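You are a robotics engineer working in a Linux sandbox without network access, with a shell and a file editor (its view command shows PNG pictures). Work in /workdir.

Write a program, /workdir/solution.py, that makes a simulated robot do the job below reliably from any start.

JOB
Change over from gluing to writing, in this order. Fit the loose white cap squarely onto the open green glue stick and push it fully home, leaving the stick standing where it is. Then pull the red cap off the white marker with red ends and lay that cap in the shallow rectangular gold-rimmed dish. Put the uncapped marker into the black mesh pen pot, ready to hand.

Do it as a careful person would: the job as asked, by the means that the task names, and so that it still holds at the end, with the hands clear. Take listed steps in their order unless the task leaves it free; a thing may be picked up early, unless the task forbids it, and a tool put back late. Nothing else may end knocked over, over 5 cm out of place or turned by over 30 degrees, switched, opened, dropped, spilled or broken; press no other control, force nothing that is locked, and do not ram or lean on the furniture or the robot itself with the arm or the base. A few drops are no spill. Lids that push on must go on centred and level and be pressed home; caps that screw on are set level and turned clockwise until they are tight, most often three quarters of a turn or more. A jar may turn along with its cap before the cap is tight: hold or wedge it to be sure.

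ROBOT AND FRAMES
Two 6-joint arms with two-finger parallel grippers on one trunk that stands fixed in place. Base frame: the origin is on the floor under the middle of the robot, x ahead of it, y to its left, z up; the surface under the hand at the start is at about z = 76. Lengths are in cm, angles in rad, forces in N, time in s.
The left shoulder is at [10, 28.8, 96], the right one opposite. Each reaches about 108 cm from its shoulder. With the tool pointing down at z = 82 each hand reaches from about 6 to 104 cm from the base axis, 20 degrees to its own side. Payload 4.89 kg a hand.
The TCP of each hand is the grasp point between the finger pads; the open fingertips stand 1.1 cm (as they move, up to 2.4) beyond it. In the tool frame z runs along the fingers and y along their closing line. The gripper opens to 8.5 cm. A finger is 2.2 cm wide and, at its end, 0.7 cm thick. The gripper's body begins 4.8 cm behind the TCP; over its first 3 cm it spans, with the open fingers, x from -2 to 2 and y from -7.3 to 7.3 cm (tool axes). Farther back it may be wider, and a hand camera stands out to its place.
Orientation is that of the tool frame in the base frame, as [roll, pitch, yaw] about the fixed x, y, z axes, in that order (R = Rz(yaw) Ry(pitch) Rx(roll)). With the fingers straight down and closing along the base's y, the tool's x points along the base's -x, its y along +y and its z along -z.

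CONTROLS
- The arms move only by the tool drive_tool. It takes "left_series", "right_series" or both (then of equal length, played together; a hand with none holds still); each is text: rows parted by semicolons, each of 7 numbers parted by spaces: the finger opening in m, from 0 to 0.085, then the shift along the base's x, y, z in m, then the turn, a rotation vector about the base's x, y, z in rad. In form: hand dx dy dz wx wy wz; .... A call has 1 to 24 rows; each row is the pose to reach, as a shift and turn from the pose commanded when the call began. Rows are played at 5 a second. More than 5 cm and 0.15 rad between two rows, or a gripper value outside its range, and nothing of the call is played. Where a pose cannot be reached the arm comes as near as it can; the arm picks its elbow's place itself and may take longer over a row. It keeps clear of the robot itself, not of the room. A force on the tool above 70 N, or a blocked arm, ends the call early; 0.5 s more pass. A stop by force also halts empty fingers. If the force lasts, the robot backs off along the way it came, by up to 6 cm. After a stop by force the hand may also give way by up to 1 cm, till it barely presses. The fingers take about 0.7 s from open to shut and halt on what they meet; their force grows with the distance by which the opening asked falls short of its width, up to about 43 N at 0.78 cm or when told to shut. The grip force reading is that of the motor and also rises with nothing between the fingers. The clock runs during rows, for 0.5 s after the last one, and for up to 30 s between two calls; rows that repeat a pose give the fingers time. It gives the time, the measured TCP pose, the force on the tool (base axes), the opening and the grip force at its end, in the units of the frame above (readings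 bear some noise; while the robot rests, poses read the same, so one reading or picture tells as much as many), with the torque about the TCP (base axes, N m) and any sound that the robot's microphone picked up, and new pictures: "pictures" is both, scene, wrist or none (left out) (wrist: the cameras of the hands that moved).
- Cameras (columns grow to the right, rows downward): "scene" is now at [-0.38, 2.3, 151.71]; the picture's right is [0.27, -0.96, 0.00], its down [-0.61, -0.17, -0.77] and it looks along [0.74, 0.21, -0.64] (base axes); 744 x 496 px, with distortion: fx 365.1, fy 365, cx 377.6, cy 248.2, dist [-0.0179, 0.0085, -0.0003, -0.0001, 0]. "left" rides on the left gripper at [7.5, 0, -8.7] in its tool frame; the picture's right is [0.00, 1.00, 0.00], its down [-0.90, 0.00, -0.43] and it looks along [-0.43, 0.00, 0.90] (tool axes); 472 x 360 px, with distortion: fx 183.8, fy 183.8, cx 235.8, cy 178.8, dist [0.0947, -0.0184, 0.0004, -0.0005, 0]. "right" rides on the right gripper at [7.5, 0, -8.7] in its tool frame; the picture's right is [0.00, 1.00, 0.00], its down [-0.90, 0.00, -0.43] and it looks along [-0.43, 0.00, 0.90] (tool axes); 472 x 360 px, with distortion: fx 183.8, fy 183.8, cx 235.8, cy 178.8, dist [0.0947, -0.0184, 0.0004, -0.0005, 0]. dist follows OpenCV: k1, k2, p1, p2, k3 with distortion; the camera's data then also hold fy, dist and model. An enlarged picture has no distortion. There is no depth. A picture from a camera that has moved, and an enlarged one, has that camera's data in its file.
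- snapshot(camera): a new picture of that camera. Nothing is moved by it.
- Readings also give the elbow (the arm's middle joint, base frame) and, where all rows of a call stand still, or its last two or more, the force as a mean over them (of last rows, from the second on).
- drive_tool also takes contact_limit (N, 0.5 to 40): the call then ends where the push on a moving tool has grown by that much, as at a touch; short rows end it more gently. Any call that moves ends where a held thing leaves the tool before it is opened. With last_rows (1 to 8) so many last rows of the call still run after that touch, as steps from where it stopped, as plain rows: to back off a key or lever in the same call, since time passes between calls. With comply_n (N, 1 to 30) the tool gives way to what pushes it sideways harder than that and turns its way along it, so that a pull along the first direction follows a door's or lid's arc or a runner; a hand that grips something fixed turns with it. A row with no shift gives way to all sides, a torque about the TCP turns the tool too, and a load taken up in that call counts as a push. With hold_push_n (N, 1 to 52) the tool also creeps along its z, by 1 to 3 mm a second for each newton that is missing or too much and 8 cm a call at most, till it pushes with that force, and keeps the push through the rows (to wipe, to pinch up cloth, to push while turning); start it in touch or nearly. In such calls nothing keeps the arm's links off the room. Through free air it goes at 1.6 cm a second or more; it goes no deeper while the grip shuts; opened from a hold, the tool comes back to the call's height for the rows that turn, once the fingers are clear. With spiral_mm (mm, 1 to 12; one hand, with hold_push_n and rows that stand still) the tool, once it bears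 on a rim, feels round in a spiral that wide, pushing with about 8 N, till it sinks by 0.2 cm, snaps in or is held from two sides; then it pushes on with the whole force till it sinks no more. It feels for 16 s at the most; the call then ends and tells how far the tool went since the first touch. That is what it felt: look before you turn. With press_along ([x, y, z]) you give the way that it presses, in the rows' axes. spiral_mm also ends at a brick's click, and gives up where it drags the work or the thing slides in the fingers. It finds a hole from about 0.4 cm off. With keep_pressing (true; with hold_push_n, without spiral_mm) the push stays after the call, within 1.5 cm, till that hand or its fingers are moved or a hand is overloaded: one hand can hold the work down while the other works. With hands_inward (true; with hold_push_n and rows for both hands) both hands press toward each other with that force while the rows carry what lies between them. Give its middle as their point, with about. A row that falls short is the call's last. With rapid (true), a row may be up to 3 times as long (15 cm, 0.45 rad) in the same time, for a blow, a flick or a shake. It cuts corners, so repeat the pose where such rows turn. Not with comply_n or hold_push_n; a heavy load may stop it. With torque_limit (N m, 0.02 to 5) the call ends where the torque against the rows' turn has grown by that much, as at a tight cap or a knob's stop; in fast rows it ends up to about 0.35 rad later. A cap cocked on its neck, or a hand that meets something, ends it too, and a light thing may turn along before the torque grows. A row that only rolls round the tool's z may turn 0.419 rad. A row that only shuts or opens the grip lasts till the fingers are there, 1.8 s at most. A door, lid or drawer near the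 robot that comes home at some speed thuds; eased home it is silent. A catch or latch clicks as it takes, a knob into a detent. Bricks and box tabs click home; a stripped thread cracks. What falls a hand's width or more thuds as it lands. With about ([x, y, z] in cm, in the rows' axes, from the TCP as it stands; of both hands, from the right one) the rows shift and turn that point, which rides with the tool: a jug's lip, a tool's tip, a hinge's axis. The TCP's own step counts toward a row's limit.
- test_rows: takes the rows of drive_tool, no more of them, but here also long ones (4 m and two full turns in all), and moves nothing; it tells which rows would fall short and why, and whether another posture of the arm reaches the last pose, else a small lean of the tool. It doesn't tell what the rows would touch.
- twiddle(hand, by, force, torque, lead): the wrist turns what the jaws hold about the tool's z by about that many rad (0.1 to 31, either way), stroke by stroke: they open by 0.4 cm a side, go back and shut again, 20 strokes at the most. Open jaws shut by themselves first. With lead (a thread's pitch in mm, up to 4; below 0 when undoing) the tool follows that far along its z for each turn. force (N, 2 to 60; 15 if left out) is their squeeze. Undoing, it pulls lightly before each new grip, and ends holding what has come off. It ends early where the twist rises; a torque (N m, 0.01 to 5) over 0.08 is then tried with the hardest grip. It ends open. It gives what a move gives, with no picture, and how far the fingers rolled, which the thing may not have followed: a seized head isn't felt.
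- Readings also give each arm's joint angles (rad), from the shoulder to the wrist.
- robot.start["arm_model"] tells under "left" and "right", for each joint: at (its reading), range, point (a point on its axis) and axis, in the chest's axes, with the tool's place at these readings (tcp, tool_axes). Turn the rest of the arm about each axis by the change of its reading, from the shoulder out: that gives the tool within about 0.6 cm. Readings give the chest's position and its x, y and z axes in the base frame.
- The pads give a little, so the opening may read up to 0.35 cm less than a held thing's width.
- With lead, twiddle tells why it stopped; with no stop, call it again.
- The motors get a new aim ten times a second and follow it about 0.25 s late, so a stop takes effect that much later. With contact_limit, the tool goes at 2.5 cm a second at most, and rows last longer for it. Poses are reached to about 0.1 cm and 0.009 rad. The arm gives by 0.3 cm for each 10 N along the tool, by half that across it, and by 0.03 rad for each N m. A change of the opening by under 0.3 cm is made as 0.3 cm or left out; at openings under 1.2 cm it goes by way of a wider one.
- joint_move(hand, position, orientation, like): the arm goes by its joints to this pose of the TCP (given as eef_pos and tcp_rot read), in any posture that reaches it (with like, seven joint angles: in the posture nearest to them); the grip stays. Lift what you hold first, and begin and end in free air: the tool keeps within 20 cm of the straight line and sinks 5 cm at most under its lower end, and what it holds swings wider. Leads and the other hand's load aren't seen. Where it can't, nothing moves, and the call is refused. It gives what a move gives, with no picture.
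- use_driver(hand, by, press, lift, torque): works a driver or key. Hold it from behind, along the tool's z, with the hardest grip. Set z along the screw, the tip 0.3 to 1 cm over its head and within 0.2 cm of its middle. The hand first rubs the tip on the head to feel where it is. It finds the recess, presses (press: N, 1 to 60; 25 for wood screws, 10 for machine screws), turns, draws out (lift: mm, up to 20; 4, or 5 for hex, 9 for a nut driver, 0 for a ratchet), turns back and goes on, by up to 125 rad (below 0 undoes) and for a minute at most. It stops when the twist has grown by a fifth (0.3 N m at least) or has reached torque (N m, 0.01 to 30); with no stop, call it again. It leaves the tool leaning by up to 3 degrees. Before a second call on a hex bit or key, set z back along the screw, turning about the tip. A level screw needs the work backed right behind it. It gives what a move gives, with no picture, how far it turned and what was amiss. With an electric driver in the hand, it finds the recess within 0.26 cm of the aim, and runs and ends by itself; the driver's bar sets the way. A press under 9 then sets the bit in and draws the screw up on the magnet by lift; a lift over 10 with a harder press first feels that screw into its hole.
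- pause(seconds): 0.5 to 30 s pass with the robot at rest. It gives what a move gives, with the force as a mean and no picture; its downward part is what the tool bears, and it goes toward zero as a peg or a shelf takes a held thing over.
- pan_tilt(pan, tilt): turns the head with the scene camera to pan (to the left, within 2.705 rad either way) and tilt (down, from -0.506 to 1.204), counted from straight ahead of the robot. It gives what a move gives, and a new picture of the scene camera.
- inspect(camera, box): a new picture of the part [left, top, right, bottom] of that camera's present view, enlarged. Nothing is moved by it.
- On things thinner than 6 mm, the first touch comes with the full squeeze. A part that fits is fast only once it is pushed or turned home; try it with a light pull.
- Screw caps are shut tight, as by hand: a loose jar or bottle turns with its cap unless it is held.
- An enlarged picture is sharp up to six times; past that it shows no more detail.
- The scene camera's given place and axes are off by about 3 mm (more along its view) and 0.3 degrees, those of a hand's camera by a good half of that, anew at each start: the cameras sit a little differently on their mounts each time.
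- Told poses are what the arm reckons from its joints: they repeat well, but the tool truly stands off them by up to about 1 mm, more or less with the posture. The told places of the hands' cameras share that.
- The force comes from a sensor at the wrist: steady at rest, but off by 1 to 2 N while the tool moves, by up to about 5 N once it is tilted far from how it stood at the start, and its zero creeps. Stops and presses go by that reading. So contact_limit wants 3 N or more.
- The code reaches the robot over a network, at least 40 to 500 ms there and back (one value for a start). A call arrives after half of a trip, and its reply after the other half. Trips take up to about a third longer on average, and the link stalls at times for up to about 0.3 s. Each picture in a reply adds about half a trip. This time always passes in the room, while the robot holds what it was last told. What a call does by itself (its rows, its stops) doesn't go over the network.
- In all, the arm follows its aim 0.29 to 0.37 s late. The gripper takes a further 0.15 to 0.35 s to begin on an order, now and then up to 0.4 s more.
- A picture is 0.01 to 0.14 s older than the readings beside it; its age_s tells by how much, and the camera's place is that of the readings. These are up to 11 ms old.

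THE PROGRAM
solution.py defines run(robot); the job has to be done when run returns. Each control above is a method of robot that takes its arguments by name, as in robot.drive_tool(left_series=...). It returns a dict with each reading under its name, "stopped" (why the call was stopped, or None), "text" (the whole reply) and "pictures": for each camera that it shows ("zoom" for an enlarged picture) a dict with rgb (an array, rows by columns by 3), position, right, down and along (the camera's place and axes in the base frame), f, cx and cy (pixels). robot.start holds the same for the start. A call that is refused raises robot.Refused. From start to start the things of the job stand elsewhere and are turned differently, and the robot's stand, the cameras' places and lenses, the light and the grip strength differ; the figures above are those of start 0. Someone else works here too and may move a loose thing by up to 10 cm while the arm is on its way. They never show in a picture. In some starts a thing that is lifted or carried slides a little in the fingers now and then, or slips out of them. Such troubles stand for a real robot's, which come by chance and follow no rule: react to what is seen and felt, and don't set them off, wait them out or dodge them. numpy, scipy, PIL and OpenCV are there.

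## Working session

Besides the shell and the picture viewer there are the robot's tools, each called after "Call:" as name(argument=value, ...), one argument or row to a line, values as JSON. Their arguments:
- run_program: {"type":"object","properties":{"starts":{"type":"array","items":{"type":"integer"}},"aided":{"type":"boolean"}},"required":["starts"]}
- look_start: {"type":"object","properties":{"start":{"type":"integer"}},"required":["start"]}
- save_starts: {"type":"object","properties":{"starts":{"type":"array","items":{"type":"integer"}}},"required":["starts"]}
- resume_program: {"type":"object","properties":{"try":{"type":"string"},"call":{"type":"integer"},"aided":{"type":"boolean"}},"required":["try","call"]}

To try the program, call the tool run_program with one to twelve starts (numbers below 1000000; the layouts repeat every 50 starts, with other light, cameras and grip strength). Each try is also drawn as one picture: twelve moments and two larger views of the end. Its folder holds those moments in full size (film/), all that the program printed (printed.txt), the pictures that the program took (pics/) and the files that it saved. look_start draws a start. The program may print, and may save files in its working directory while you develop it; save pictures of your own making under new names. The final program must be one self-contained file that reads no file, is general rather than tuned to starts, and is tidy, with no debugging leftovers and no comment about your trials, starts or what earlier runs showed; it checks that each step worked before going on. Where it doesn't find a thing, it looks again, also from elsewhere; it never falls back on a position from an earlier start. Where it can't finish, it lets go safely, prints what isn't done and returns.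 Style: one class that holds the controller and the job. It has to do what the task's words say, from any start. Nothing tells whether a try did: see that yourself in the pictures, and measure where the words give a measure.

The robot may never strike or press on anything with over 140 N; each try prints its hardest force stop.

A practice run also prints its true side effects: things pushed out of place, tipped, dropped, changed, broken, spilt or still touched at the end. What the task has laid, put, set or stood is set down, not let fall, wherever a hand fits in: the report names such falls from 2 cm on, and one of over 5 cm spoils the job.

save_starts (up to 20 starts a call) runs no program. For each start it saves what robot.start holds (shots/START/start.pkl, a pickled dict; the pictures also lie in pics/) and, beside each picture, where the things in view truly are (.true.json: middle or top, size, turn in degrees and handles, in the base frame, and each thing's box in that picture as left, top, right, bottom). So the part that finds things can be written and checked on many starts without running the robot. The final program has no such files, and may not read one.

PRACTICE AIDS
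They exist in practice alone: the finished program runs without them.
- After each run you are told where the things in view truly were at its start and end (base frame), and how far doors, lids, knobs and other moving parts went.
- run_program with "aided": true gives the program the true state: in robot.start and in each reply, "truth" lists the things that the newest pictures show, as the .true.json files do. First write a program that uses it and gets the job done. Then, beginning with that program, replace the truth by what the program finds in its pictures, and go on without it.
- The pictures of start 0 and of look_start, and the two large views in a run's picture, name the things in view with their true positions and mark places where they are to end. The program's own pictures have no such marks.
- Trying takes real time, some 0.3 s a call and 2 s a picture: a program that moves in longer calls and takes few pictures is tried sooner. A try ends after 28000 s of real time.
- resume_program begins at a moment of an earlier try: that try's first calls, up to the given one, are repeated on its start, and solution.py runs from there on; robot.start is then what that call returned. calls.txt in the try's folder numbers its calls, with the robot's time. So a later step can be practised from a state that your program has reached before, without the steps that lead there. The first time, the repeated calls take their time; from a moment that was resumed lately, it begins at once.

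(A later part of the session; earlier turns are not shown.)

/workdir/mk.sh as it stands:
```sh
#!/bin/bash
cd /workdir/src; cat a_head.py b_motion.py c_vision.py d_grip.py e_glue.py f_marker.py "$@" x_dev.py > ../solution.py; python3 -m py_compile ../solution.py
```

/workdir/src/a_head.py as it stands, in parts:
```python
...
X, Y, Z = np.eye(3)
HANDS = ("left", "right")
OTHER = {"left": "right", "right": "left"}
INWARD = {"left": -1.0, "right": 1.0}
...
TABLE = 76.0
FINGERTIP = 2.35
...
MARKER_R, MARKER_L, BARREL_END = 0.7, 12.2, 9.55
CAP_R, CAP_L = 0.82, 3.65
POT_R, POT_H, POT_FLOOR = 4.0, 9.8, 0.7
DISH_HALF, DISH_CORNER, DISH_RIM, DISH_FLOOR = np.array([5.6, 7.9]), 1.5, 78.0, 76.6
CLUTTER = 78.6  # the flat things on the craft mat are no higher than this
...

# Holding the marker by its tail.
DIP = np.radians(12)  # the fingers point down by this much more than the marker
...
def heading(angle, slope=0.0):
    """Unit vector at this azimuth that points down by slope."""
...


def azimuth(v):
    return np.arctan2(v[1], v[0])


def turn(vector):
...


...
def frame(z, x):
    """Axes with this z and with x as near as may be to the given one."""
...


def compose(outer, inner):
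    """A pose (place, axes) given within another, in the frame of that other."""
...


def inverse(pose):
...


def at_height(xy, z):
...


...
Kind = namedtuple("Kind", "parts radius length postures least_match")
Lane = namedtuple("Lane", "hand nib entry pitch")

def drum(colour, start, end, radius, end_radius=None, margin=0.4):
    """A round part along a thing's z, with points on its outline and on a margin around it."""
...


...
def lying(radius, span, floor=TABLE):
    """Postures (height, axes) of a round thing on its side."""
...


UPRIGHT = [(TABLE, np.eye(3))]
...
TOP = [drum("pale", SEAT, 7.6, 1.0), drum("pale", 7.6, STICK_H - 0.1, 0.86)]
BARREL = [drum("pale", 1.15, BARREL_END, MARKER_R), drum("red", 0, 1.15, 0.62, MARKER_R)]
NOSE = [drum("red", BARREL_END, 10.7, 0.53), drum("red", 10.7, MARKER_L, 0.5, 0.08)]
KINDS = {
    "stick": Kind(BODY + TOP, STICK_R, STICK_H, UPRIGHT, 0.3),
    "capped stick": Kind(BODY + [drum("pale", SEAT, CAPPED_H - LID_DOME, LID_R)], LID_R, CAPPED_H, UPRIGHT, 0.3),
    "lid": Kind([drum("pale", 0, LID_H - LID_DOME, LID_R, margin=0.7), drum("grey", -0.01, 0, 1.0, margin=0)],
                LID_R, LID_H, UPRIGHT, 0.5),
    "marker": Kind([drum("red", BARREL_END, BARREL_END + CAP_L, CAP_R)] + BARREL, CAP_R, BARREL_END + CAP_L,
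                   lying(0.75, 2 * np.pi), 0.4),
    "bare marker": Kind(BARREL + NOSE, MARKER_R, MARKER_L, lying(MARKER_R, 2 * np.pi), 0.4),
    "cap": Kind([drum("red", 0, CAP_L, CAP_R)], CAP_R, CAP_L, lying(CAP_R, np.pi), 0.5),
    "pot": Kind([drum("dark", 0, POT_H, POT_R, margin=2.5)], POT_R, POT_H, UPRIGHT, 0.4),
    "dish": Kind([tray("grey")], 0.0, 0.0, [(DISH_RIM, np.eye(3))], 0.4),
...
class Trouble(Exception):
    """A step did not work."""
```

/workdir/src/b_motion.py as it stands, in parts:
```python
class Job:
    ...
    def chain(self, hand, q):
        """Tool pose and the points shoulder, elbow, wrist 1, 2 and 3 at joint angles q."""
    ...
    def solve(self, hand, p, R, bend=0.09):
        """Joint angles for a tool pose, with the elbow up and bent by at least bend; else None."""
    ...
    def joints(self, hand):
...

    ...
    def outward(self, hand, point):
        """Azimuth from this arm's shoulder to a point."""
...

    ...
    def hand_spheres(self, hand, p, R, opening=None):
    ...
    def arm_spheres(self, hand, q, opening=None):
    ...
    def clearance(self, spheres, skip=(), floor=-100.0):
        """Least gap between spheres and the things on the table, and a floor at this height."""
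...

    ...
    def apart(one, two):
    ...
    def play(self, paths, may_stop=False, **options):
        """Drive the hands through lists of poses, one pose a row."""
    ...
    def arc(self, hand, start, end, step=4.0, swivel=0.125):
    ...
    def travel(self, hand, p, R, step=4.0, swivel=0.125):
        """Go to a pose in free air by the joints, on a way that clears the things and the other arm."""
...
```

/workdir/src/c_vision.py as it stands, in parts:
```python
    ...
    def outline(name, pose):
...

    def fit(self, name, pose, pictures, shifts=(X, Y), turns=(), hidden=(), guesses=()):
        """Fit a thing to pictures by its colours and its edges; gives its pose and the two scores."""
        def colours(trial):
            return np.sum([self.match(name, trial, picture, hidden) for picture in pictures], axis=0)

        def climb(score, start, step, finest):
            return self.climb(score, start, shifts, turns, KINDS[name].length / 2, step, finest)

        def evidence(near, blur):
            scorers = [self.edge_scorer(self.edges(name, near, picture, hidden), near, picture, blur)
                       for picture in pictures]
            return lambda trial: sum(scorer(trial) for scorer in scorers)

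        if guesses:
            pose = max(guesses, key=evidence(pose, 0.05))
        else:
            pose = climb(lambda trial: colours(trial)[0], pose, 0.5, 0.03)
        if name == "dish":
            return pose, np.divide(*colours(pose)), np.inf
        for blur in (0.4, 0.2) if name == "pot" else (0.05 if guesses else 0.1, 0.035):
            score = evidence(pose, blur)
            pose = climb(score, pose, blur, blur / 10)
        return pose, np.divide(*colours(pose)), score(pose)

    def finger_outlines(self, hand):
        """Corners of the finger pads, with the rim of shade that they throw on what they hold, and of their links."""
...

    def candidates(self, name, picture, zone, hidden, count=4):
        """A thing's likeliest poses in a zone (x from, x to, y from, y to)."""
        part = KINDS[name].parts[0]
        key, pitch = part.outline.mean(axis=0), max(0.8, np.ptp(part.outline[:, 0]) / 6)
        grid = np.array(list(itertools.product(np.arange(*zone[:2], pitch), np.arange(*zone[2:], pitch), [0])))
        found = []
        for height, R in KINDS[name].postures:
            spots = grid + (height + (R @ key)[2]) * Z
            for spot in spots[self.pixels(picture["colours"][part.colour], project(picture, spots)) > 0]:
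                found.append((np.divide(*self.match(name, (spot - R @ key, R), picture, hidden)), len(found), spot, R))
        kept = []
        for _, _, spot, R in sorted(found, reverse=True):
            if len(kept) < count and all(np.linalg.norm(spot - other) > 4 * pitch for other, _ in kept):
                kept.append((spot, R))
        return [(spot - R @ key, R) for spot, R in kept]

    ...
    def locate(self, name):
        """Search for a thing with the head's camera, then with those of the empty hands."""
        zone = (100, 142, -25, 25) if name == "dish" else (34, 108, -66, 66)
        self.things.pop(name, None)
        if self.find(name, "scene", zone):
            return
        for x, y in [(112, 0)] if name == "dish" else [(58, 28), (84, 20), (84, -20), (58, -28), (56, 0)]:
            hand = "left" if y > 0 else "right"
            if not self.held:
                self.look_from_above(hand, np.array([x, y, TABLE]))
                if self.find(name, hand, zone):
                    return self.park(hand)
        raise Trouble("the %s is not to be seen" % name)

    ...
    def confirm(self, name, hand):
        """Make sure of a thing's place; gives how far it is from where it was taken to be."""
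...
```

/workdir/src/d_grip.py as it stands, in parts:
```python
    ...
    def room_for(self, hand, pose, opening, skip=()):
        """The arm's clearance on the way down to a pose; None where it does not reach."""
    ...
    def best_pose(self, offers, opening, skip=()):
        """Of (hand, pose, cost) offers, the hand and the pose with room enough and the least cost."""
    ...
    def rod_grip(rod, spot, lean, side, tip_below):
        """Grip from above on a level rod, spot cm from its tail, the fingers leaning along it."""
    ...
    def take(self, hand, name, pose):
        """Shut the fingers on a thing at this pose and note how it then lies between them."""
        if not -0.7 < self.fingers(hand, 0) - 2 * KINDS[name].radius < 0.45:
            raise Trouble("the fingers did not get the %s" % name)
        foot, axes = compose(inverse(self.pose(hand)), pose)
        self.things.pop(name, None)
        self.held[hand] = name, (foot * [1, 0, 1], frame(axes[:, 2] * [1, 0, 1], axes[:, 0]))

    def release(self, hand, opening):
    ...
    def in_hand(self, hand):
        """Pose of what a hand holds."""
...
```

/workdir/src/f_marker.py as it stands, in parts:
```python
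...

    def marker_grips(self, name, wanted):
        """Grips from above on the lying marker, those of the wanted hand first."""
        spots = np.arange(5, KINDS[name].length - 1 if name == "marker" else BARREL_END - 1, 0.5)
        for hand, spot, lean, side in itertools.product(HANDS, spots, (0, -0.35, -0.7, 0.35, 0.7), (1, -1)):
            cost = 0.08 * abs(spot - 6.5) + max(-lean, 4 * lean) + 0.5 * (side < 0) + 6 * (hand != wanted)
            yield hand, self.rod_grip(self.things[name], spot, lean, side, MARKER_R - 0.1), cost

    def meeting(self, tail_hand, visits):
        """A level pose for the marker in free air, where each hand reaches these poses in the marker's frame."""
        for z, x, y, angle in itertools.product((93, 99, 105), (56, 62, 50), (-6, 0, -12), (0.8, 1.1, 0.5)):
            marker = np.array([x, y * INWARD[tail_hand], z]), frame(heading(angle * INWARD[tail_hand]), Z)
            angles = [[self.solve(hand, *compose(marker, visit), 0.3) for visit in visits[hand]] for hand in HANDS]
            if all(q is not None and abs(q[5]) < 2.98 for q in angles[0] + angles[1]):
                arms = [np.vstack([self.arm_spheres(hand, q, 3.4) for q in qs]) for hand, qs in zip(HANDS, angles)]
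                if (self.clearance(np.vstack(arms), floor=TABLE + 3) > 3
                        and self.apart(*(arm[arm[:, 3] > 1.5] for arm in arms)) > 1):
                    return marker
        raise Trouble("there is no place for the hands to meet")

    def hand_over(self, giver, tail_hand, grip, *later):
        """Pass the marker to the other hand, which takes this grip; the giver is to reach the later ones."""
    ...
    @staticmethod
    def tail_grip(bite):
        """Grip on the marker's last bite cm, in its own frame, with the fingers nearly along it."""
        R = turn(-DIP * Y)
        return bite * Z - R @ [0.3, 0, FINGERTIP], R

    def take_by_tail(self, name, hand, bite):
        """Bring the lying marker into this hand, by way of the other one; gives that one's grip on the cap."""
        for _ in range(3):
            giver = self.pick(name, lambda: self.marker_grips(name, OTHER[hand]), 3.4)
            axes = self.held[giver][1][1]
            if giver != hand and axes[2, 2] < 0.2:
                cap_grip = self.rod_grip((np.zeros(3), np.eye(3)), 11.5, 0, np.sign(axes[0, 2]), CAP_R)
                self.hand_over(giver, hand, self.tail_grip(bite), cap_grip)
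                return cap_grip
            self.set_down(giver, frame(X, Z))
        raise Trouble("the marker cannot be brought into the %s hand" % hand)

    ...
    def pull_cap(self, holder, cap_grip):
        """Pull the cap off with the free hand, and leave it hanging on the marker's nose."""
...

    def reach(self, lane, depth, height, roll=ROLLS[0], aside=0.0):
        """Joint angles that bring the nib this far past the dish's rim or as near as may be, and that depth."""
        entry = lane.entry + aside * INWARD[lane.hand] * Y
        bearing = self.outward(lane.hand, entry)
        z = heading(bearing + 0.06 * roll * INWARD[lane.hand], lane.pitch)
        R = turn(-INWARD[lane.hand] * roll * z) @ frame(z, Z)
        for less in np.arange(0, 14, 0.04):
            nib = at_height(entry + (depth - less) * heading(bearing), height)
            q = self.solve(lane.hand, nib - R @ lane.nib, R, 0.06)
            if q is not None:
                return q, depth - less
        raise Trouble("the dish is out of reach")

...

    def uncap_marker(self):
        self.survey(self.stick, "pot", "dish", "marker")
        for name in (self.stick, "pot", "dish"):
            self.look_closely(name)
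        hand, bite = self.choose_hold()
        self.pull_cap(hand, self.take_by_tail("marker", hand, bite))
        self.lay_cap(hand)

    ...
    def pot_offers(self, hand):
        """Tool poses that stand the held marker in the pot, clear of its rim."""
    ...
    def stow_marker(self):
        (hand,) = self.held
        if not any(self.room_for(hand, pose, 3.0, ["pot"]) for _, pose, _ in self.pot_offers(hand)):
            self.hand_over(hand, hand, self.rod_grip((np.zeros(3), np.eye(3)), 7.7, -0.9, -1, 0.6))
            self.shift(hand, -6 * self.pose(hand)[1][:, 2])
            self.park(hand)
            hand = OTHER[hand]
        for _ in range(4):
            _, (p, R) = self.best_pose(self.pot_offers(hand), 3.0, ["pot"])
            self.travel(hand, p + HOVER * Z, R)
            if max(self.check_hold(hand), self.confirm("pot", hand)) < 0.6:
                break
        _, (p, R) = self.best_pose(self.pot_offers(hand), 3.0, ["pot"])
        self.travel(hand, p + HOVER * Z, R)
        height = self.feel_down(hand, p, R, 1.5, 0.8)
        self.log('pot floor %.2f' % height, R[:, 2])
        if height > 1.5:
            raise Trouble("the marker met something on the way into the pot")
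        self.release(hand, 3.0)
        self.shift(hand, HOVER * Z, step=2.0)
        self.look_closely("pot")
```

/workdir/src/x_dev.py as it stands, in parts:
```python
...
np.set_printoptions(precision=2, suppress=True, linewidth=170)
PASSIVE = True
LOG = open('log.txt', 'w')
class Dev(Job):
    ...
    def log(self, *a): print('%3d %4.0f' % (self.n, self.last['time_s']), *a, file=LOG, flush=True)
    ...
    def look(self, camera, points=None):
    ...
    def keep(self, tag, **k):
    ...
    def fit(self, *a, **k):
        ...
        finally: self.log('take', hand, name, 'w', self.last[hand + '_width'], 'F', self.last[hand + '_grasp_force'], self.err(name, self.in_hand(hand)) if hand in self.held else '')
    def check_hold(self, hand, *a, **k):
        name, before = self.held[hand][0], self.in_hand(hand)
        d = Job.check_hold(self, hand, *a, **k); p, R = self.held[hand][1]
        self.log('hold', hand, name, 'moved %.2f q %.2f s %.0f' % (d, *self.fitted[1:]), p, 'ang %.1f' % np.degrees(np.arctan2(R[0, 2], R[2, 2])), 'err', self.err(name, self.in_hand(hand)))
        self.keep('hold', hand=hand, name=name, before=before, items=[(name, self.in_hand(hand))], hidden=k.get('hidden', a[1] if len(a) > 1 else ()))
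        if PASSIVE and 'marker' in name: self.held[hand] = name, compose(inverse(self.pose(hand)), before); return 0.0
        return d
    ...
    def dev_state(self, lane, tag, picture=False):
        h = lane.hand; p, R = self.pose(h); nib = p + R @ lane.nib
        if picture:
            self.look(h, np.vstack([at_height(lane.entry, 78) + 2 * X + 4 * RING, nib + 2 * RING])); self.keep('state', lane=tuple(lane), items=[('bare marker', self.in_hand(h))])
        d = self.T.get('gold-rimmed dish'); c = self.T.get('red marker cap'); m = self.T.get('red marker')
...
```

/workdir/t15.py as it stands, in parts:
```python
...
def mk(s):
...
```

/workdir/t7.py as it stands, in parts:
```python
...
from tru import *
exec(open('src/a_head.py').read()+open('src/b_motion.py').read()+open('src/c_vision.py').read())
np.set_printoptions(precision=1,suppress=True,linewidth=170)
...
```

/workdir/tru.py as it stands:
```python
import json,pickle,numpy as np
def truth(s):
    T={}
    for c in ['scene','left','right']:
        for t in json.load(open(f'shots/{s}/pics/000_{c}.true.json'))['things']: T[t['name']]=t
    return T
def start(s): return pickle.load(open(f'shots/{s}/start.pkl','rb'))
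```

```bash
cd /workdir; rm -rf old/src_v3; cp -r src old/src_v3; python3 - <<'E'
import re
def sub(f,a,b,n=1):
    s=open(f).read(); assert a in s,(f,a); open(f,'w').write(s.replace(a,b) if n==0 else s.replace(a,b,n))
A='src/a_head.py'
s=open(A).read()
i=s.index('# Holding the marker by its tail.'); k=s.index('WOOD =')
s=s[:i]+'''# The dish lies beyond the fingers' reach, so the marker, held by its tail, carries its loose cap there.
DIP = np.radians(20)  # the fingers point down by this much more than the marker
GAP = 0.95  # drawn out this far, the cap is off its seat and only hangs on the nose
DEEP = 3.5  # how far past the dish's rim the nib goes where the arm allows
VIEWS = (-4.5, 5.5)  # the camera looks into the dish from this far to either side of that way

'''+s[k:]
open(A,'w').write(s)
sub(A,'CAP_R, CAP_L = 0.82, 3.65','CAP_R, CAP_BORE, CAP_L = 0.8, 0.6, 3.65')
sub(A,'"hand nib entry pitch"','"hand nib entry way axes slope"')
sub(A,'BARREL = [drum("pale", 1.15, BARREL_END, MARKER_R), drum("red", 0, 1.15, 0.62, MARKER_R)]','BARREL = [drum("pale", 1.15, BARREL_END, 0.68), drum("red", 0, 1.15, 0.6, 0.68)]')
sub(A,'NOSE = [drum("red", BARREL_END, 10.7, 0.53), drum("red", 10.7, MARKER_L, 0.5, 0.08)]','NOSE = [drum("red", BARREL_END, 10.7, 0.53, margin=0), drum("red", 10.7, MARKER_L, 0.5, 0.08, margin=0)]')
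sub(A,'[drum("red", BARREL_END, BARREL_END + CAP_L, CAP_R)] + BARREL','[drum("red", BARREL_END, BARREL_END + CAP_L, 0.78)] + BARREL')
sub(A,'"cap": Kind([drum("red", 0, CAP_L, CAP_R)], CAP_R, CAP_L, lying(CAP_R, np.pi), 0.5),','"cap": Kind([drum("red", 0, CAP_L, CAP_R), drum("red", -0.01, 0, CAP_BORE, margin=0)],\n                CAP_R, CAP_L, lying(CAP_R, 2 * np.pi), 0.5),')
sub(A,'POT_R, POT_H, UPRIGHT, 0.4)','POT_R, POT_H, UPRIGHT, 0.2)')
C='src/c_vision.py'
sub(C,'turns=(), hidden=(), guesses=()):','turns=(), hidden=(), guesses=(), weight=0.0):')
sub(C,'return lambda trial: sum(scorer(trial) for scorer in scorers)','return lambda trial: sum(scorer(trial) for scorer in scorers) + (weight and weight * colours(trial)[0])')
s=open(C).read()
i=s.index('    def check_hold('); k=s.index('    def candidates(')
s=s[:i]+'''    def note_hold(self, hand, name, pose):
        """Note how a thing at this pose lies between the fingers, which centre it."""
        foot, axes = compose(inverse(self.pose(hand)), pose)
        self.held[hand] = name, (foot * [1, 0, 1], frame(axes[:, 2] * [1, 0, 1], axes[:, 0]))

    def check_hold(self, hand, picture=None, hidden=()):
        """Measure how a thing lies between the fingers; gives how far it is from where it was taken to be."""
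        name, before = self.held[hand][0], self.in_hand(hand)
        (p, R), foot, way = self.pose(hand), before[0], before[1][:, 2]
        x, y, z = R.T
        picture = picture or self.look(hand, self.outline(name, before))
        hidden = [*hidden, *self.finger_outlines(hand)]
        if "marker" in name:
            # Only the red ends count as colour, for the white barrel is often seen against something pale.
            red, pivot = picture["colours"]["red"], foot + (p + 1.8 * z - foot) @ way * way
            picture = dict(picture, colours={"red": red, "pale": 5 * np.minimum(-red, 0)})
            guesses = [compose((pivot, turn(angle * y)), (foot + slide * way - pivot, before[1]))
                       for angle in np.arange(-0.4, 0.41, 0.02) for slide in np.arange(-1.2, 1.21, 0.2)]
            pose = self.fit(name, before, [picture], (x, y, z), (y, np.cross(y, way)), hidden, guesses, 0.02)[0]
        else:
            guesses = [(foot + a * x + b * z, before[1])
                       for a in np.arange(-0.7, 0.71, 0.05) for b in np.arange(-1.2, 1.21, 0.1)]
            pose = self.fit(name, before, [picture], (x, z), (), hidden, guesses)[0]
        moved = np.linalg.norm((self.outline(name, pose) - self.outline(name, before)) @ R[:, ::2], axis=1).max()
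        if "marker" in name and moved < 0.36:
            return 0.0
        self.note_hold(hand, name, pose)
        return moved

'''+s[k:]
open(C,'w').write(s)
D='src/d_grip.py'
sub(D,'''        foot, axes = compose(inverse(self.pose(hand)), pose)
        self.things.pop(name, None)
        self.held[hand] = name, (foot * [1, 0, 1], frame(axes[:, 2] * [1, 0, 1], axes[:, 0]))
''','''        self.things.pop(name, None)
        self.note_hold(hand, name, pose)
''')
F='src/f_marker.py'
sub(F,'R @ [0.3, 0, FINGERTIP]','R @ [0.6, 0, FINGERTIP]')
s=open(F).read()
i=s.index('    def reach('); k=s.index('    def uncap_marker(')
s=s[:i]+'''    def reach(self, lane, depth, height, aside=0.0):
        """Joint angles that bring the nib this far past the dish's rim or as near as may be, and that depth."""
        start = at_height(lane.entry + aside * INWARD[lane.hand] * np.cross(Z, lane.way), height) - lane.axes @ lane.nib
        near, far, trial, found = depth - 15, depth, depth, None
        while far - near > 0.02:
            q = self.solve(lane.hand, start + trial * lane.way, lane.axes, 0.06)
            near, far, found = (near, trial, found) if q is None else (trial, far, q)
            trial = (near + far) / 2
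        if found is None:
            raise Trouble("the dish is out of reach")
        return found, near

    @staticmethod
    def stripping_height(lane, depth):
        """The nib's height at which the marker clears the dish's rim and its cap does not."""
        return DISH_RIM + min(0.8 - 1.7 * lane.slope, 0.95 - depth * np.tan(lane.slope))

    def lane(self, hand, marker):
        """The best clear way into the dish's near corner for a marker held so, and how deep it leads."""
        centre, axes = self.things["dish"]
        entry = centre + axes[:, :2] @ (np.sign([-axes[0, 0], -INWARD[hand] * axes[1, 1]]) * (DISH_HALF - [0, 2.2]))
        bearing, offers = self.outward(hand, entry), []
        for pitch in np.radians(np.arange(27, 44)):
            z = heading(bearing, pitch)
            R = turn(-0.15 * INWARD[hand] * z) @ frame(z, Z)
            nib, slope = marker[0] + MARKER_L * marker[1][:, 2], np.arcsin(-R[2] @ marker[1][:, 2])
            lane = Lane(hand, nib, entry, heading(bearing), R, slope)
            height = self.stripping_height(lane, 0)
            depth = self.reach(lane, DEEP, height)[1]
            places = [(depth, self.stripping_height(lane, depth)), (-1, height)] + [(-1, 83.5, side) for side in VIEWS]
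            spheres = np.vstack([self.arm_spheres(hand, self.reach(lane, *place)[0], 1.4) for place in places])
            room = self.clearance(spheres[spheres[:, 3] > 1.5], ["dish", "marker", "bare marker", "cap"], CLUTTER)
            offers.append((depth - abs(slope - 0.28) if room > 0.6 else -np.inf, depth, lane))
        merit, depth, lane = max(offers, key=lambda offer: offer[0])
        return lane, depth if np.isfinite(merit) else merit

    def choose_hold(self):
        """The hand and the bite on the marker's tail that reach into the dish best."""
        offers = [(min(self.lane(hand, inverse(self.tail_grip(bite)))[1], DEEP - 0.3), bite, hand)
                  for hand in HANDS for bite in (0.6, 1.2, 1.8)]
        self.log('offers', *['%s%.1f:%.1f' % (h[0], b, d) for d, b, h in offers])
        depth, bite, hand = max(offers)
        if depth < 0.3:
            raise Trouble("the dish is out of reach")
        return hand, bite

    def glide(self, lane, *places, step=0.5):
        """Lead the nib through these places (depth, height, aside) of a lane."""
        angles = [self.joints(lane.hand)] + [self.reach(lane, *place)[0] for place in places]
        self.play({lane.hand: [pose for a, b in zip(angles, angles[1:]) for pose in self.arc(lane.hand, a, b, step)]})

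    def hanging_cap(self, hand):
        return compose(self.in_hand(hand), ((BARREL_END + GAP) * Z - 0.1 * X, turn(-0.19 * Y)))

    def lay_cap(self, hand):
        lane, _ = self.lane(hand, self.held[hand][1])
        self.travel(hand, *self.chain(hand, self.reach(lane, -2, 83.5, 2)[0])[:2], step=3.0, swivel=0.1)
        self.check_hold(hand)
        self.confirm("dish", hand)
        lane, depth = self.lane(hand, self.held[hand][1])
        self.log('lane', np.degrees(lane.slope), depth, lane.entry, lane.nib)
        self.lane_now = lane
        if depth < 0.3:
            raise Trouble("the dish is out of reach")
        self.glide(lane, (depth, 82), step=1.5)
        self.dev_state(lane, 'over')
        self.glide(lane, (depth, self.stripping_height(lane, depth)))
        self.dev_state(lane, 'down', True)
        for back in (1.0, 2.2):
            self.glide(lane, (depth - back, self.stripping_height(lane, depth - back)))
            self.dev_state(lane, 'back')
        self.glide(lane, (depth - 3, 80.5))
        for aside in VIEWS:
            self.glide(lane, (-1, 83.5, aside), step=1.5)
            self.dev_state(lane, 'view', True)

'''+s[k:]
open(F,'w').write(s)
sub('src/x_dev.py','PASSIVE = True','PASSIVE = False')
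sub('src/x_dev.py',"self.keep('state', lane=tuple(lane),","self.keep('state', what=tag, lane=tuple(lane),")
E
cat > src/t_mk.py <<'E'
    def run(self):
        self.stick = "stick"
        self.uncap_marker()
E
./mk.sh t_mk.py; python3 - <<'E'
from t15 import *
import time
for s in range(40):
    j=mk(s); j.log=lambda *a: None; t=time.time()
    try: hand,bite=j.choose_hold()
    except Trouble as e: print(s,e); continue
    lane,d=j.lane(hand,inverse(j.tail_grip(bite)))
    print(s,hand[0],bite,'%.1f'%d,'%.0f'%np.degrees(lane.slope),end=' | ')
print(time.time()-t)
E
```

```text
0 r 1.8 3.5 22 | 1 l 0.6 2.0 11 | 2 r 1.8 3.3 13 | 3 r 1.8 3.5 16 | 4 l 1.8 3.5 16 | 5 r 1.8 3.5 16 | 6 r 0.6 3.0 11 | 7 l 1.8 3.5 16 | 8 r 0.6 2.6 20 | 9 r 1.8 3.4 12 | 10 l 0.6 2.0 11 | 11 the dish is out of reach
12 r 0.6 1.6 22 | 13 r 0.6 1.8 21 | 14 l 0.6 3.4 12 | 15 r 1.8 3.5 16 | 16 r 1.8 3.5 18 | 17 l 0.6 2.0 11 | 18 r 1.8 3.5 16 | 19 l 0.6 2.0 11 | 20 r 0.6 2.2 19 | 21 l 0.6 3.3 12 | 22 l 0.6 1.6 16 | 23 r 1.8 3.5 16 | 24 r 1.8 3.5 16 | 25 r 1.8 3.5 18 | 26 the dish is out of reach
27 r 1.8 3.5 19 | 28 r 0.6 1.6 22 | 29 r 1.8 3.5 21 | 30 l 0.6 2.0 11 | 31 l 1.8 3.5 16 | 32 r 1.8 3.2 14 | 33 r 0.6 2.0 20 | 34 l 0.6 2.0 11 | 35 r 1.8 3.5 16 | 36 r 1.8 3.5 23 | 37 r 0.6 3.0 11 | 38 r 1.8 3.5 16 | 39 l 0.6 2.0 11 | 0.2327256202697754
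```

```bash
cd /workdir; python3 - <<'E'
def sub(f,a,b,n=1):
    s=open(f).read(); assert a in s,(f,a); open(f,'w').write(s.replace(a,b) if n==0 else s.replace(a,b,n))
F='src/f_marker.py'; A='src/a_head.py'
sub(A,'DIP = np.radians(20)  # the fingers point down by this much more than the marker\n','')
sub(F,'''    def tail_grip(bite):
        """Grip on the marker's last bite cm, in its own frame, with the fingers nearly along it."""
        R = turn(-DIP * Y)''','''    def tail_grip(bite, dip):
        """Grip on the marker's last bite cm, in its own frame, with the fingers dip steeper than it."""
        R = turn(-dip * Y)''')
sub(F,'def take_by_tail(self, name, hand, bite):','def take_by_tail(self, name, hand, grip):')
sub(F,'self.hand_over(giver, hand, self.tail_grip(bite), cap_grip)','self.hand_over(giver, hand, grip, cap_grip)')
sub(F,'''        hand, bite = self.choose_hold()
        self.pull_cap(hand, self.take_by_tail("marker", hand, bite))''','''        hand, grip = self.choose_hold()
        self.pull_cap(hand, self.take_by_tail("marker", hand, grip))''')
s=open(F).read()
i=s.index('    def lane('); k=s.index('    def glide(')
s=s[:i]+'''    def lane(self, hand, marker):
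        """The best clear way into the dish's near corner for a marker held so, and its merit."""
        centre, axes = self.things["dish"]
        entry = centre + axes[:, :2] @ (np.sign([-axes[0, 0], -INWARD[hand] * axes[1, 1]]) * (DISH_HALF - [0, 2.2]))
        bearing, way, best = self.outward(hand, entry), marker[1][:, 2], (None, -np.inf)
        for slope in np.radians(np.arange(8, 23)):
            z = heading(bearing, slope + np.arcsin(way[0]))
            R = turn(-0.15 * INWARD[hand] * z) @ frame(z, Z)
            lane = Lane(hand, marker[0] + MARKER_L * way, entry, heading(bearing), R, slope)
            height = self.stripping_height(lane, 0)
            depth = self.reach(lane, DEEP, height)[1]
            merit = min(depth, DEEP - 0.3) - max(0.26 - slope, 6 * (slope - 0.26))
            if depth > 0.3 and merit > best[1]:
                places = [(depth, self.stripping_height(lane, depth)), (-1, height), *((-1, 83.5, v) for v in VIEWS)]
                spheres = np.vstack([self.arm_spheres(hand, self.reach(lane, *place)[0], 1.4) for place in places])
                if self.clearance(spheres[spheres[:, 3] > 1.5], ["dish", "marker", "cap"], CLUTTER) > 0.6:
                    best = lane, merit
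        return best

    def choose_hold(self):
        """The hand and the grip on the marker's tail that reach into the dish best."""
        offers = [(self.lane(hand, inverse(self.tail_grip(bite, dip)))[1] + 0.2 * (bite - dip), hand, bite, dip)
                  for hand in HANDS for bite in (0.6, 1.2, 1.8) for dip in (0.35, 0.45, 0.55)]
        merit, hand, bite, dip = max(offers)
        self.log('hold', max(offers))
        if not np.isfinite(merit):
            raise Trouble("the dish is out of reach")
        return hand, self.tail_grip(bite, dip)

'''+s[k:]
open(F,'w').write(s)
sub(F,'''        lane, depth = self.lane(hand, self.held[hand][1])
''','''        lane, _ = self.lane(hand, self.held[hand][1])
        depth = self.reach(lane, DEEP, self.stripping_height(lane, 0))[1]
''')
E
./mk.sh t_mk.py; cat > t16.py <<'E'
from t15 import *
import time
for s in range(40):
    j=mk(s); L=[]; j.log=lambda *a: L.append(a); t=time.time()
    try: hand,grip=j.choose_hold()
    except Trouble as e: print(s,e); continue
    lane,_=j.lane(hand,inverse(grip)); d=j.reach(lane,DEEP,j.stripping_height(lane,0))[1]
    A=OTHER[hand]; offers=list(j.marker_grips('marker',A))
    g,pose=j.best_pose(offers,3.4,['marker']); mkp=j.things.pop('marker')
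    j.held[g]=('marker',compose(inverse(pose),mkp)); ax=j.held[g][1][1]
    cg=j.rod_grip((np.zeros(3),np.eye(3)),11.5,0,np.sign(ax[0,2]),CAP_R)
    try: m=j.meeting(hand,{g:[inverse(j.held[g][1]),cg],hand:[grip,compose(grip,(-6*Z,np.eye(3)))]}); m=(m[0],round(azimuth(m[1][:,2]),1))
    except Trouble as e: m=e
    out=[s,*L[0][1][1:],'d %.1f slope %.0f'%(d,np.degrees(lane.slope)),g[0],'lean %.2f'%ax[2,2],*m]
    j.held={hand:('bare marker',inverse(grip))}
    ok=[o for o in j.pot_offers(hand) if (j.room_for(hand,o[1],3.0,['pot']) or 0)>0.1]
    out.append('pot %d'%len(ok))
    if not ok:
        g2=j.rod_grip((np.zeros(3),np.eye(3)),7.7,-0.9,-1,0.6)
        try: m=j.meeting(hand,{hand:[grip],A:[g2,compose(g2,(-6*Z,np.eye(3)))]}); m=(m[0],round(azimuth(m[1][:,2]),1))
        except Trouble as e: m=e
        j.held={A:('bare marker',inverse(g2))}
        ok=[o for o in j.pot_offers(A) if (j.room_for(A,o[1],3.0,['pot']) or 0)>0.1]; out+=[*m,len(ok)]
    print(*out,'%.0fs'%(time.time()-t))
E
python3 t16.py
```

```text
0 left 1.8 0.35 d 3.5 slope 15 r lean 0.00 [56.  6. 93.] -0.8 pot 45 0s
1 left 0.6 0.35 d 2.0 slope 11 r lean 0.00 [56.  6. 93.] -0.8 pot 4 0s
2 left 1.8 0.35 d 3.5 slope 15 r lean 0.00 [56.  6. 93.] -0.8 pot 4 0s
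3 right 1.8 0.35 d 3.5 slope 15 l lean 0.00 [56. -6. 93.] 0.8 pot 209 1sTraceback (most recent call last):
  File "/workdir/t16.py", line 14, in <module>
    out=[s,*L[0][1][1:],'d %.1f slope %.0f'%(d,np.degrees(lane.slope)),g[0],'lean %.2f'%ax[2,2],*m]
        ^^^^^^^^^^^^^^^^^^^^^^^^^^^^^^^^^^^^^^^^^^^^^^^^^^^^^^^^^^^^^^^^^^^^^^^^^^^^^^^^^^^^^^^^^^^
TypeError: Value after * must be an iterable, not Trouble
```

```bash
cd /workdir; sed -i 's/except Trouble as e: m=e/except Trouble as e: m=[e]/' t16.py; python3 t16.py | cut -c1-150
```

```text
0 left 1.8 0.35 d 3.5 slope 15 r lean 0.00 [56.  6. 93.] -0.8 pot 45 0s
1 left 0.6 0.35 d 2.0 slope 11 r lean 0.00 [56.  6. 93.] -0.8 pot 4 0s
2 left 1.8 0.35 d 3.5 slope 15 r lean 0.00 [56.  6. 93.] -0.8 pot 4 0s
3 right 1.8 0.35 d 3.5 slope 15 l lean 0.00 [56. -6. 93.] 0.8 pot 209 1s
4 left 1.8 0.35 d 3.5 slope 15 r lean 0.00 there is no place for the hands to meet pot 9 1s
5 right 1.8 0.35 d 3.5 slope 15 l lean 0.00 [56. -6. 93.] 0.8 pot 207 1s
6 right 0.6 0.35 d 3.0 slope 11 l lean 0.00 [56. -6. 93.] 0.8 pot 414 1s
7 left 1.8 0.35 d 3.5 slope 15 r lean 0.00 [56.  6. 93.] -0.8 pot 14 0s
8 right 0.6 0.45 d 2.5 slope 16 l lean 0.00 [56. -6. 93.] 0.8 pot 355 1s
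9 right 1.8 0.35 d 3.3 slope 14 l lean 0.00 [56. -6. 93.] 0.8 pot 212 1s
10 left 0.6 0.35 d 2.0 slope 11 r lean 0.00 [56.  6. 93.] -0.8 pot 4 0s
11 the dish is out of reach
12 right 0.6 0.55 d 1.6 slope 13 l lean 0.00 [56. -6. 93.] 0.8 pot 352 1s
13 right 0.6 0.45 d 2.0 slope 16 l lean 0.00 [56. -6. 93.] 0.8 pot 393 1s
14 left 0.6 0.35 d 3.2 slope 14 r lean 0.00 [56.  6. 93.] -0.8 pot 164 1s
15 right 1.8 0.35 d 3.5 slope 15 l lean 0.00 [56. -6. 93.] 0.8 pot 203 1s
16 left 1.8 0.35 d 3.5 slope 15 r lean 0.00 [56.  6. 93.] -0.8 pot 40 0s
17 left 0.6 0.35 d 2.0 slope 11 r lean 0.00 [56.  6. 93.] -0.8 pot 318 1s
18 right 1.8 0.35 d 3.5 slope 15 l lean 0.00 [56. -6. 93.] 0.8 pot 210 1s
19 left 0.6 0.35 d 2.0 slope 11 r lean 0.00 [56.  6. 93.] -0.8 pot 5 0s
20 right 0.6 0.45 d 2.1 slope 15 l lean 0.00 [56. -6. 93.] 0.8 pot 337 1s
21 left 0.6 0.35 d 3.2 slope 14 r lean 0.00 [56.  6. 93.] -0.8 pot 2 0s
22 right 0.6 0.35 d 1.6 slope 11 l lean 0.00 [56. -6. 93.] 0.8 pot 411 1s
23 right 1.8 0.35 d 3.5 slope 15 l lean 0.00 [56. -6. 93.] 0.8 pot 205 1s
24 right 1.8 0.35 d 3.5 slope 15 l lean 0.00 [56. -6. 93.] 0.8 pot 206 1s
25 left 1.8 0.35 d 3.5 slope 15 r lean 0.00 [56.  6. 93.] -0.8 pot 0 [56.  6. 93.] -0.8 59 1s
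26 the dish is out of reach
27 left 1.8 0.35 d 3.5 slope 15 r lean 0.00 [56.  6. 93.] -0.8 pot 28 1s
28 right 0.6 0.55 d 1.6 slope 13 l lean 0.00 [56. -6. 93.] 0.8 pot 342 1s
29 left 1.8 0.35 d 3.5 slope 15 r lean 0.00 [56.  6. 93.] -0.8 pot 34 1s
30 left 0.6 0.35 d 2.0 slope 11 r lean 0.00 [56.  6. 93.] -0.8 pot 50 0s
31 left 1.8 0.35 d 3.5 slope 15 r lean 0.00 [56.  6. 93.] -0.8 pot 80 1s
32 left 1.8 0.35 d 3.5 slope 15 r lean 0.00 [56.  6. 93.] -0.8 pot 132 1s
33 right 0.6 0.45 d 1.9 slope 16 l lean 0.00 [56. -6. 93.] 0.8 pot 404 1s
34 left 0.6 0.35 d 2.0 slope 11 r lean 0.00 [56.  6. 93.] -0.8 pot 176 1s
35 right 1.8 0.35 d 3.5 slope 15 l lean 0.00 [56. -6. 93.] 0.8 pot 207 1s
36 left 1.8 0.35 d 3.5 slope 15 r lean 0.00 [56.  6. 93.] -0.8 pot 20 1s
37 right 0.6 0.35 d 3.0 slope 11 l lean 0.00 [56. -6. 93.] 0.8 pot 405 1s
38 right 1.8 0.35 d 3.5 slope 15 l lean -0.34 [56. -6. 93.] 0.8 pot 202 1s
39 left 0.6 0.35 d 2.0 slope 11 r lean 0.00 [56.  6. 93.] -0.8 pot 287 1s
```

```bash
cd /workdir; python3 - <<'E'
from t15 import *
s=4
j=mk(s); j.log=lambda *a: None
hand,grip=j.choose_hold(); A=OTHER[hand]
g,pose=j.best_pose(list(j.marker_grips('marker',A)),3.4,['marker']); mkp=j.things.pop('marker')
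j.held[g]=('marker',compose(inverse(pose),mkp)); ax=j.held[g][1][1]; print(j.held[g][1], j.things, mkp[0])
cg=j.rod_grip((np.zeros(3),np.eye(3)),11.5,0,np.sign(ax[0,2]),CAP_R)
visits={g:[inverse(j.held[g][1]),cg],hand:[grip,compose(grip,(-6*Z,np.eye(3)))]}
for z, x, y, angle in list(itertools.product((93, 99), (56, 62), (-6, 0), (0.8, 1.1, 0.5))):
    marker = np.array([x, y * INWARD[hand], z]), frame(heading(angle * INWARD[hand]), Z)
    angles = [[j.solve(h, *compose(marker, visit), 0.3) for visit in visits[h]] for h in HANDS]
    if any(q is None for q in angles[0]+angles[1]): print(z,x,y,angle,'unreach',[q is None for q in angles[0]+angles[1]]); continue
    arms = [np.vstack([j.arm_spheres(h, q, 3.4) for q in qs]) for h, qs in zip(HANDS, angles)]
    print(z,x,y,angle,np.round([q[5] for q in angles[0]+angles[1]],2),'%.1f %.1f'%(j.clearance(np.vstack(arms), floor=TABLE + 3), j.apart(*(arm[arm[:, 3] > 1.5] for arm in arms))))
E
```

```text
(array([6.5 , 0.  , 1.75]), array([[ 0.,  0., -1.],
       [ 0., -1.,  0.],
       [-1.,  0.,  0.]])) {'capped stick': (array([64. , 25.2, 76. ]), array([[1., 0., 0.],
       [0., 1., 0.],
       [0., 0., 1.]])), 'pot': (array([ 71.5, -35.4,  76. ]), array([[1., 0., 0.],
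       [0., 1., 0.],
       [0., 0., 1.]])), 'dish': (array([120.8,   5.7,  78. ]), array([[1., 0., 0.],
       [0., 1., 0.],
       [0., 0., 1.]]))} [65.1   8.   76.75]
93 56 -6 0.8 [2.89 2.84 1.28 1.21] 7.4 0.3
93 56 -6 1.1 [2.6  2.43 1.57 1.5 ] 8.5 0.3
93 56 -6 0.5 unreach [True, True, False, False]
93 56 0 0.8 [2.96 2.93 1.2  1.13] 7.3 0.3
93 56 0 1.1 [2.73 2.63 1.49 1.41] 8.0 0.3
93 56 0 0.5 unreach [True, True, False, False]
93 62 -6 0.8 [2.88 2.83 1.24 1.18] 7.5 0.3
93 62 -6 1.1 [2.59 2.45 1.54 1.47] 8.5 0.3
93 62 -6 0.5 unreach [True, True, False, False]
93 62 0 0.8 [2.95 2.91 1.16 1.1 ] 7.3 0.3
93 62 0 1.1 [2.71 2.62 1.46 1.38] 8.0 0.3
93 62 0 0.5 unreach [True, True, False, False]
99 56 -6 0.8 [2.89 2.84 1.28 1.21] 10.0 0.3
99 56 -6 1.1 [2.6  2.43 1.57 1.5 ] 10.0 0.3
99 56 -6 0.5 unreach [True, True, False, False]
99 56 0 0.8 [2.96 2.93 1.2  1.13] 10.0 0.3
99 56 0 1.1 [2.73 2.63 1.49 1.41] 10.0 0.3
99 56 0 0.5 unreach [True, True, False, False]
99 62 -6 0.8 [2.88 2.83 1.24 1.18] 10.0 0.3
99 62 -6 1.1 [2.59 2.45 1.54 1.47] 10.0 0.3
99 62 -6 0.5 unreach [True, True, False, False]
99 62 0 0.8 [2.95 2.91 1.16 1.1 ] 10.0 0.3
99 62 0 1.1 [2.71 2.62 1.46 1.38] 10.0 0.3
99 62 0 0.5 unreach [True, True, False, False]
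```

```bash
cd /workdir; python3 - <<'E'
def sub(f,a,b,n=1):
    s=open(f).read(); assert a in s,(f,a); open(f,'w').write(s.replace(a,b) if n==0 else s.replace(a,b,n))
F='src/f_marker.py'; A='src/a_head.py'
s=open(F).read()
i=s.index('    def marker_grips('); k=s.index('    def meeting(')
s=s[:i]+'''    def clash(self, one, two):
        """Whether two hands with these poses would be in each other's way."""
        hands = [self.hand_spheres(None, *pose, 3.4) for pose in (one, two)]
        return self.apart(*(spheres[spheres[:, 3] > 1.5] for spheres in hands)) < 1.1

    def marker_grips(self, name, taker, grip):
        """Grips from above on the lying marker, best those that leave this grip free for the taker."""
        spots = np.arange(5, KINDS[name].length - 1 if name == "marker" else BARREL_END - 1, 0.5)
        for spot, lean, side in itertools.product(spots, (0, -0.35, -0.7, 0.35, 0.7), (1, -1)):
            pose = self.rod_grip(self.things[name], spot, lean, side, MARKER_R - 0.1)
            cost = 0.08 * abs(spot - 6.5) + max(-lean, 4 * lean) + 0.5 * (side < 0)
            yield OTHER[taker], pose, cost + 6 * self.clash(pose, compose(self.things[name], grip))
            yield taker, pose, cost + 6

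'''+s[k:]
open(F,'w').write(s)
sub(F,'self.marker_grips(name, OTHER[hand])','self.marker_grips(name, hand, grip)')
sub(F,'''            axes = self.held[giver][1][1]
            if giver != hand and axes[2, 2] < 0.2:
                cap_grip = self.rod_grip((np.zeros(3), np.eye(3)), 11.5, 0, np.sign(axes[0, 2]), CAP_R)''','''            marker = self.held[giver][1]
            if giver != hand and not self.clash(inverse(marker), grip):
                cap_grip = self.rod_grip(ORIGIN, 11.5, 0, np.sign(marker[1][0, 2]), CAP_R)''')
sub(F,'self.rod_grip((np.zeros(3), np.eye(3)), 7.7','self.rod_grip(ORIGIN, 7.7')
sub(F,'''                if (self.clearance(np.vstack(arms), floor=TABLE + 3) > 3
                        and self.apart(*(arm[arm[:, 3] > 1.5] for arm in arms)) > 1):''','''                if (self.clearance(np.vstack(arms), floor=TABLE + 3) > 3
                        and self.apart(*(arm[arm[:, 3] > 1.5] for arm in arms)) > 0.8):''')
sub(A,'HANDS = (','ORIGIN = np.zeros(3), np.eye(3)\nHANDS = (')
sub('t16.py',"j.marker_grips('marker',A)","j.marker_grips('marker',hand,grip)")
E
./mk.sh t_mk.py; python3 t16.py | grep -vE "lean 0.00 \[56. +-?6. 93.\] -?0.8 pot [0-9]+ [0-9]s"; python3 t16.py | grep "^4 "
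```

```text
11 the dish is out of reach
25 left 1.8 0.35 d 3.5 slope 15 r lean 0.00 [56.  6. 93.] -0.8 pot 0 [56.  6. 93.] -0.8 59 1s
26 the dish is out of reach
38 right 1.8 0.35 d 3.5 slope 15 l lean -0.34 [56. -6. 93.] 0.8 pot 202 1s
4 left 1.8 0.35 d 3.5 slope 15 r lean 0.00 [56.  6. 93.] -0.8 pot 9 1s
```

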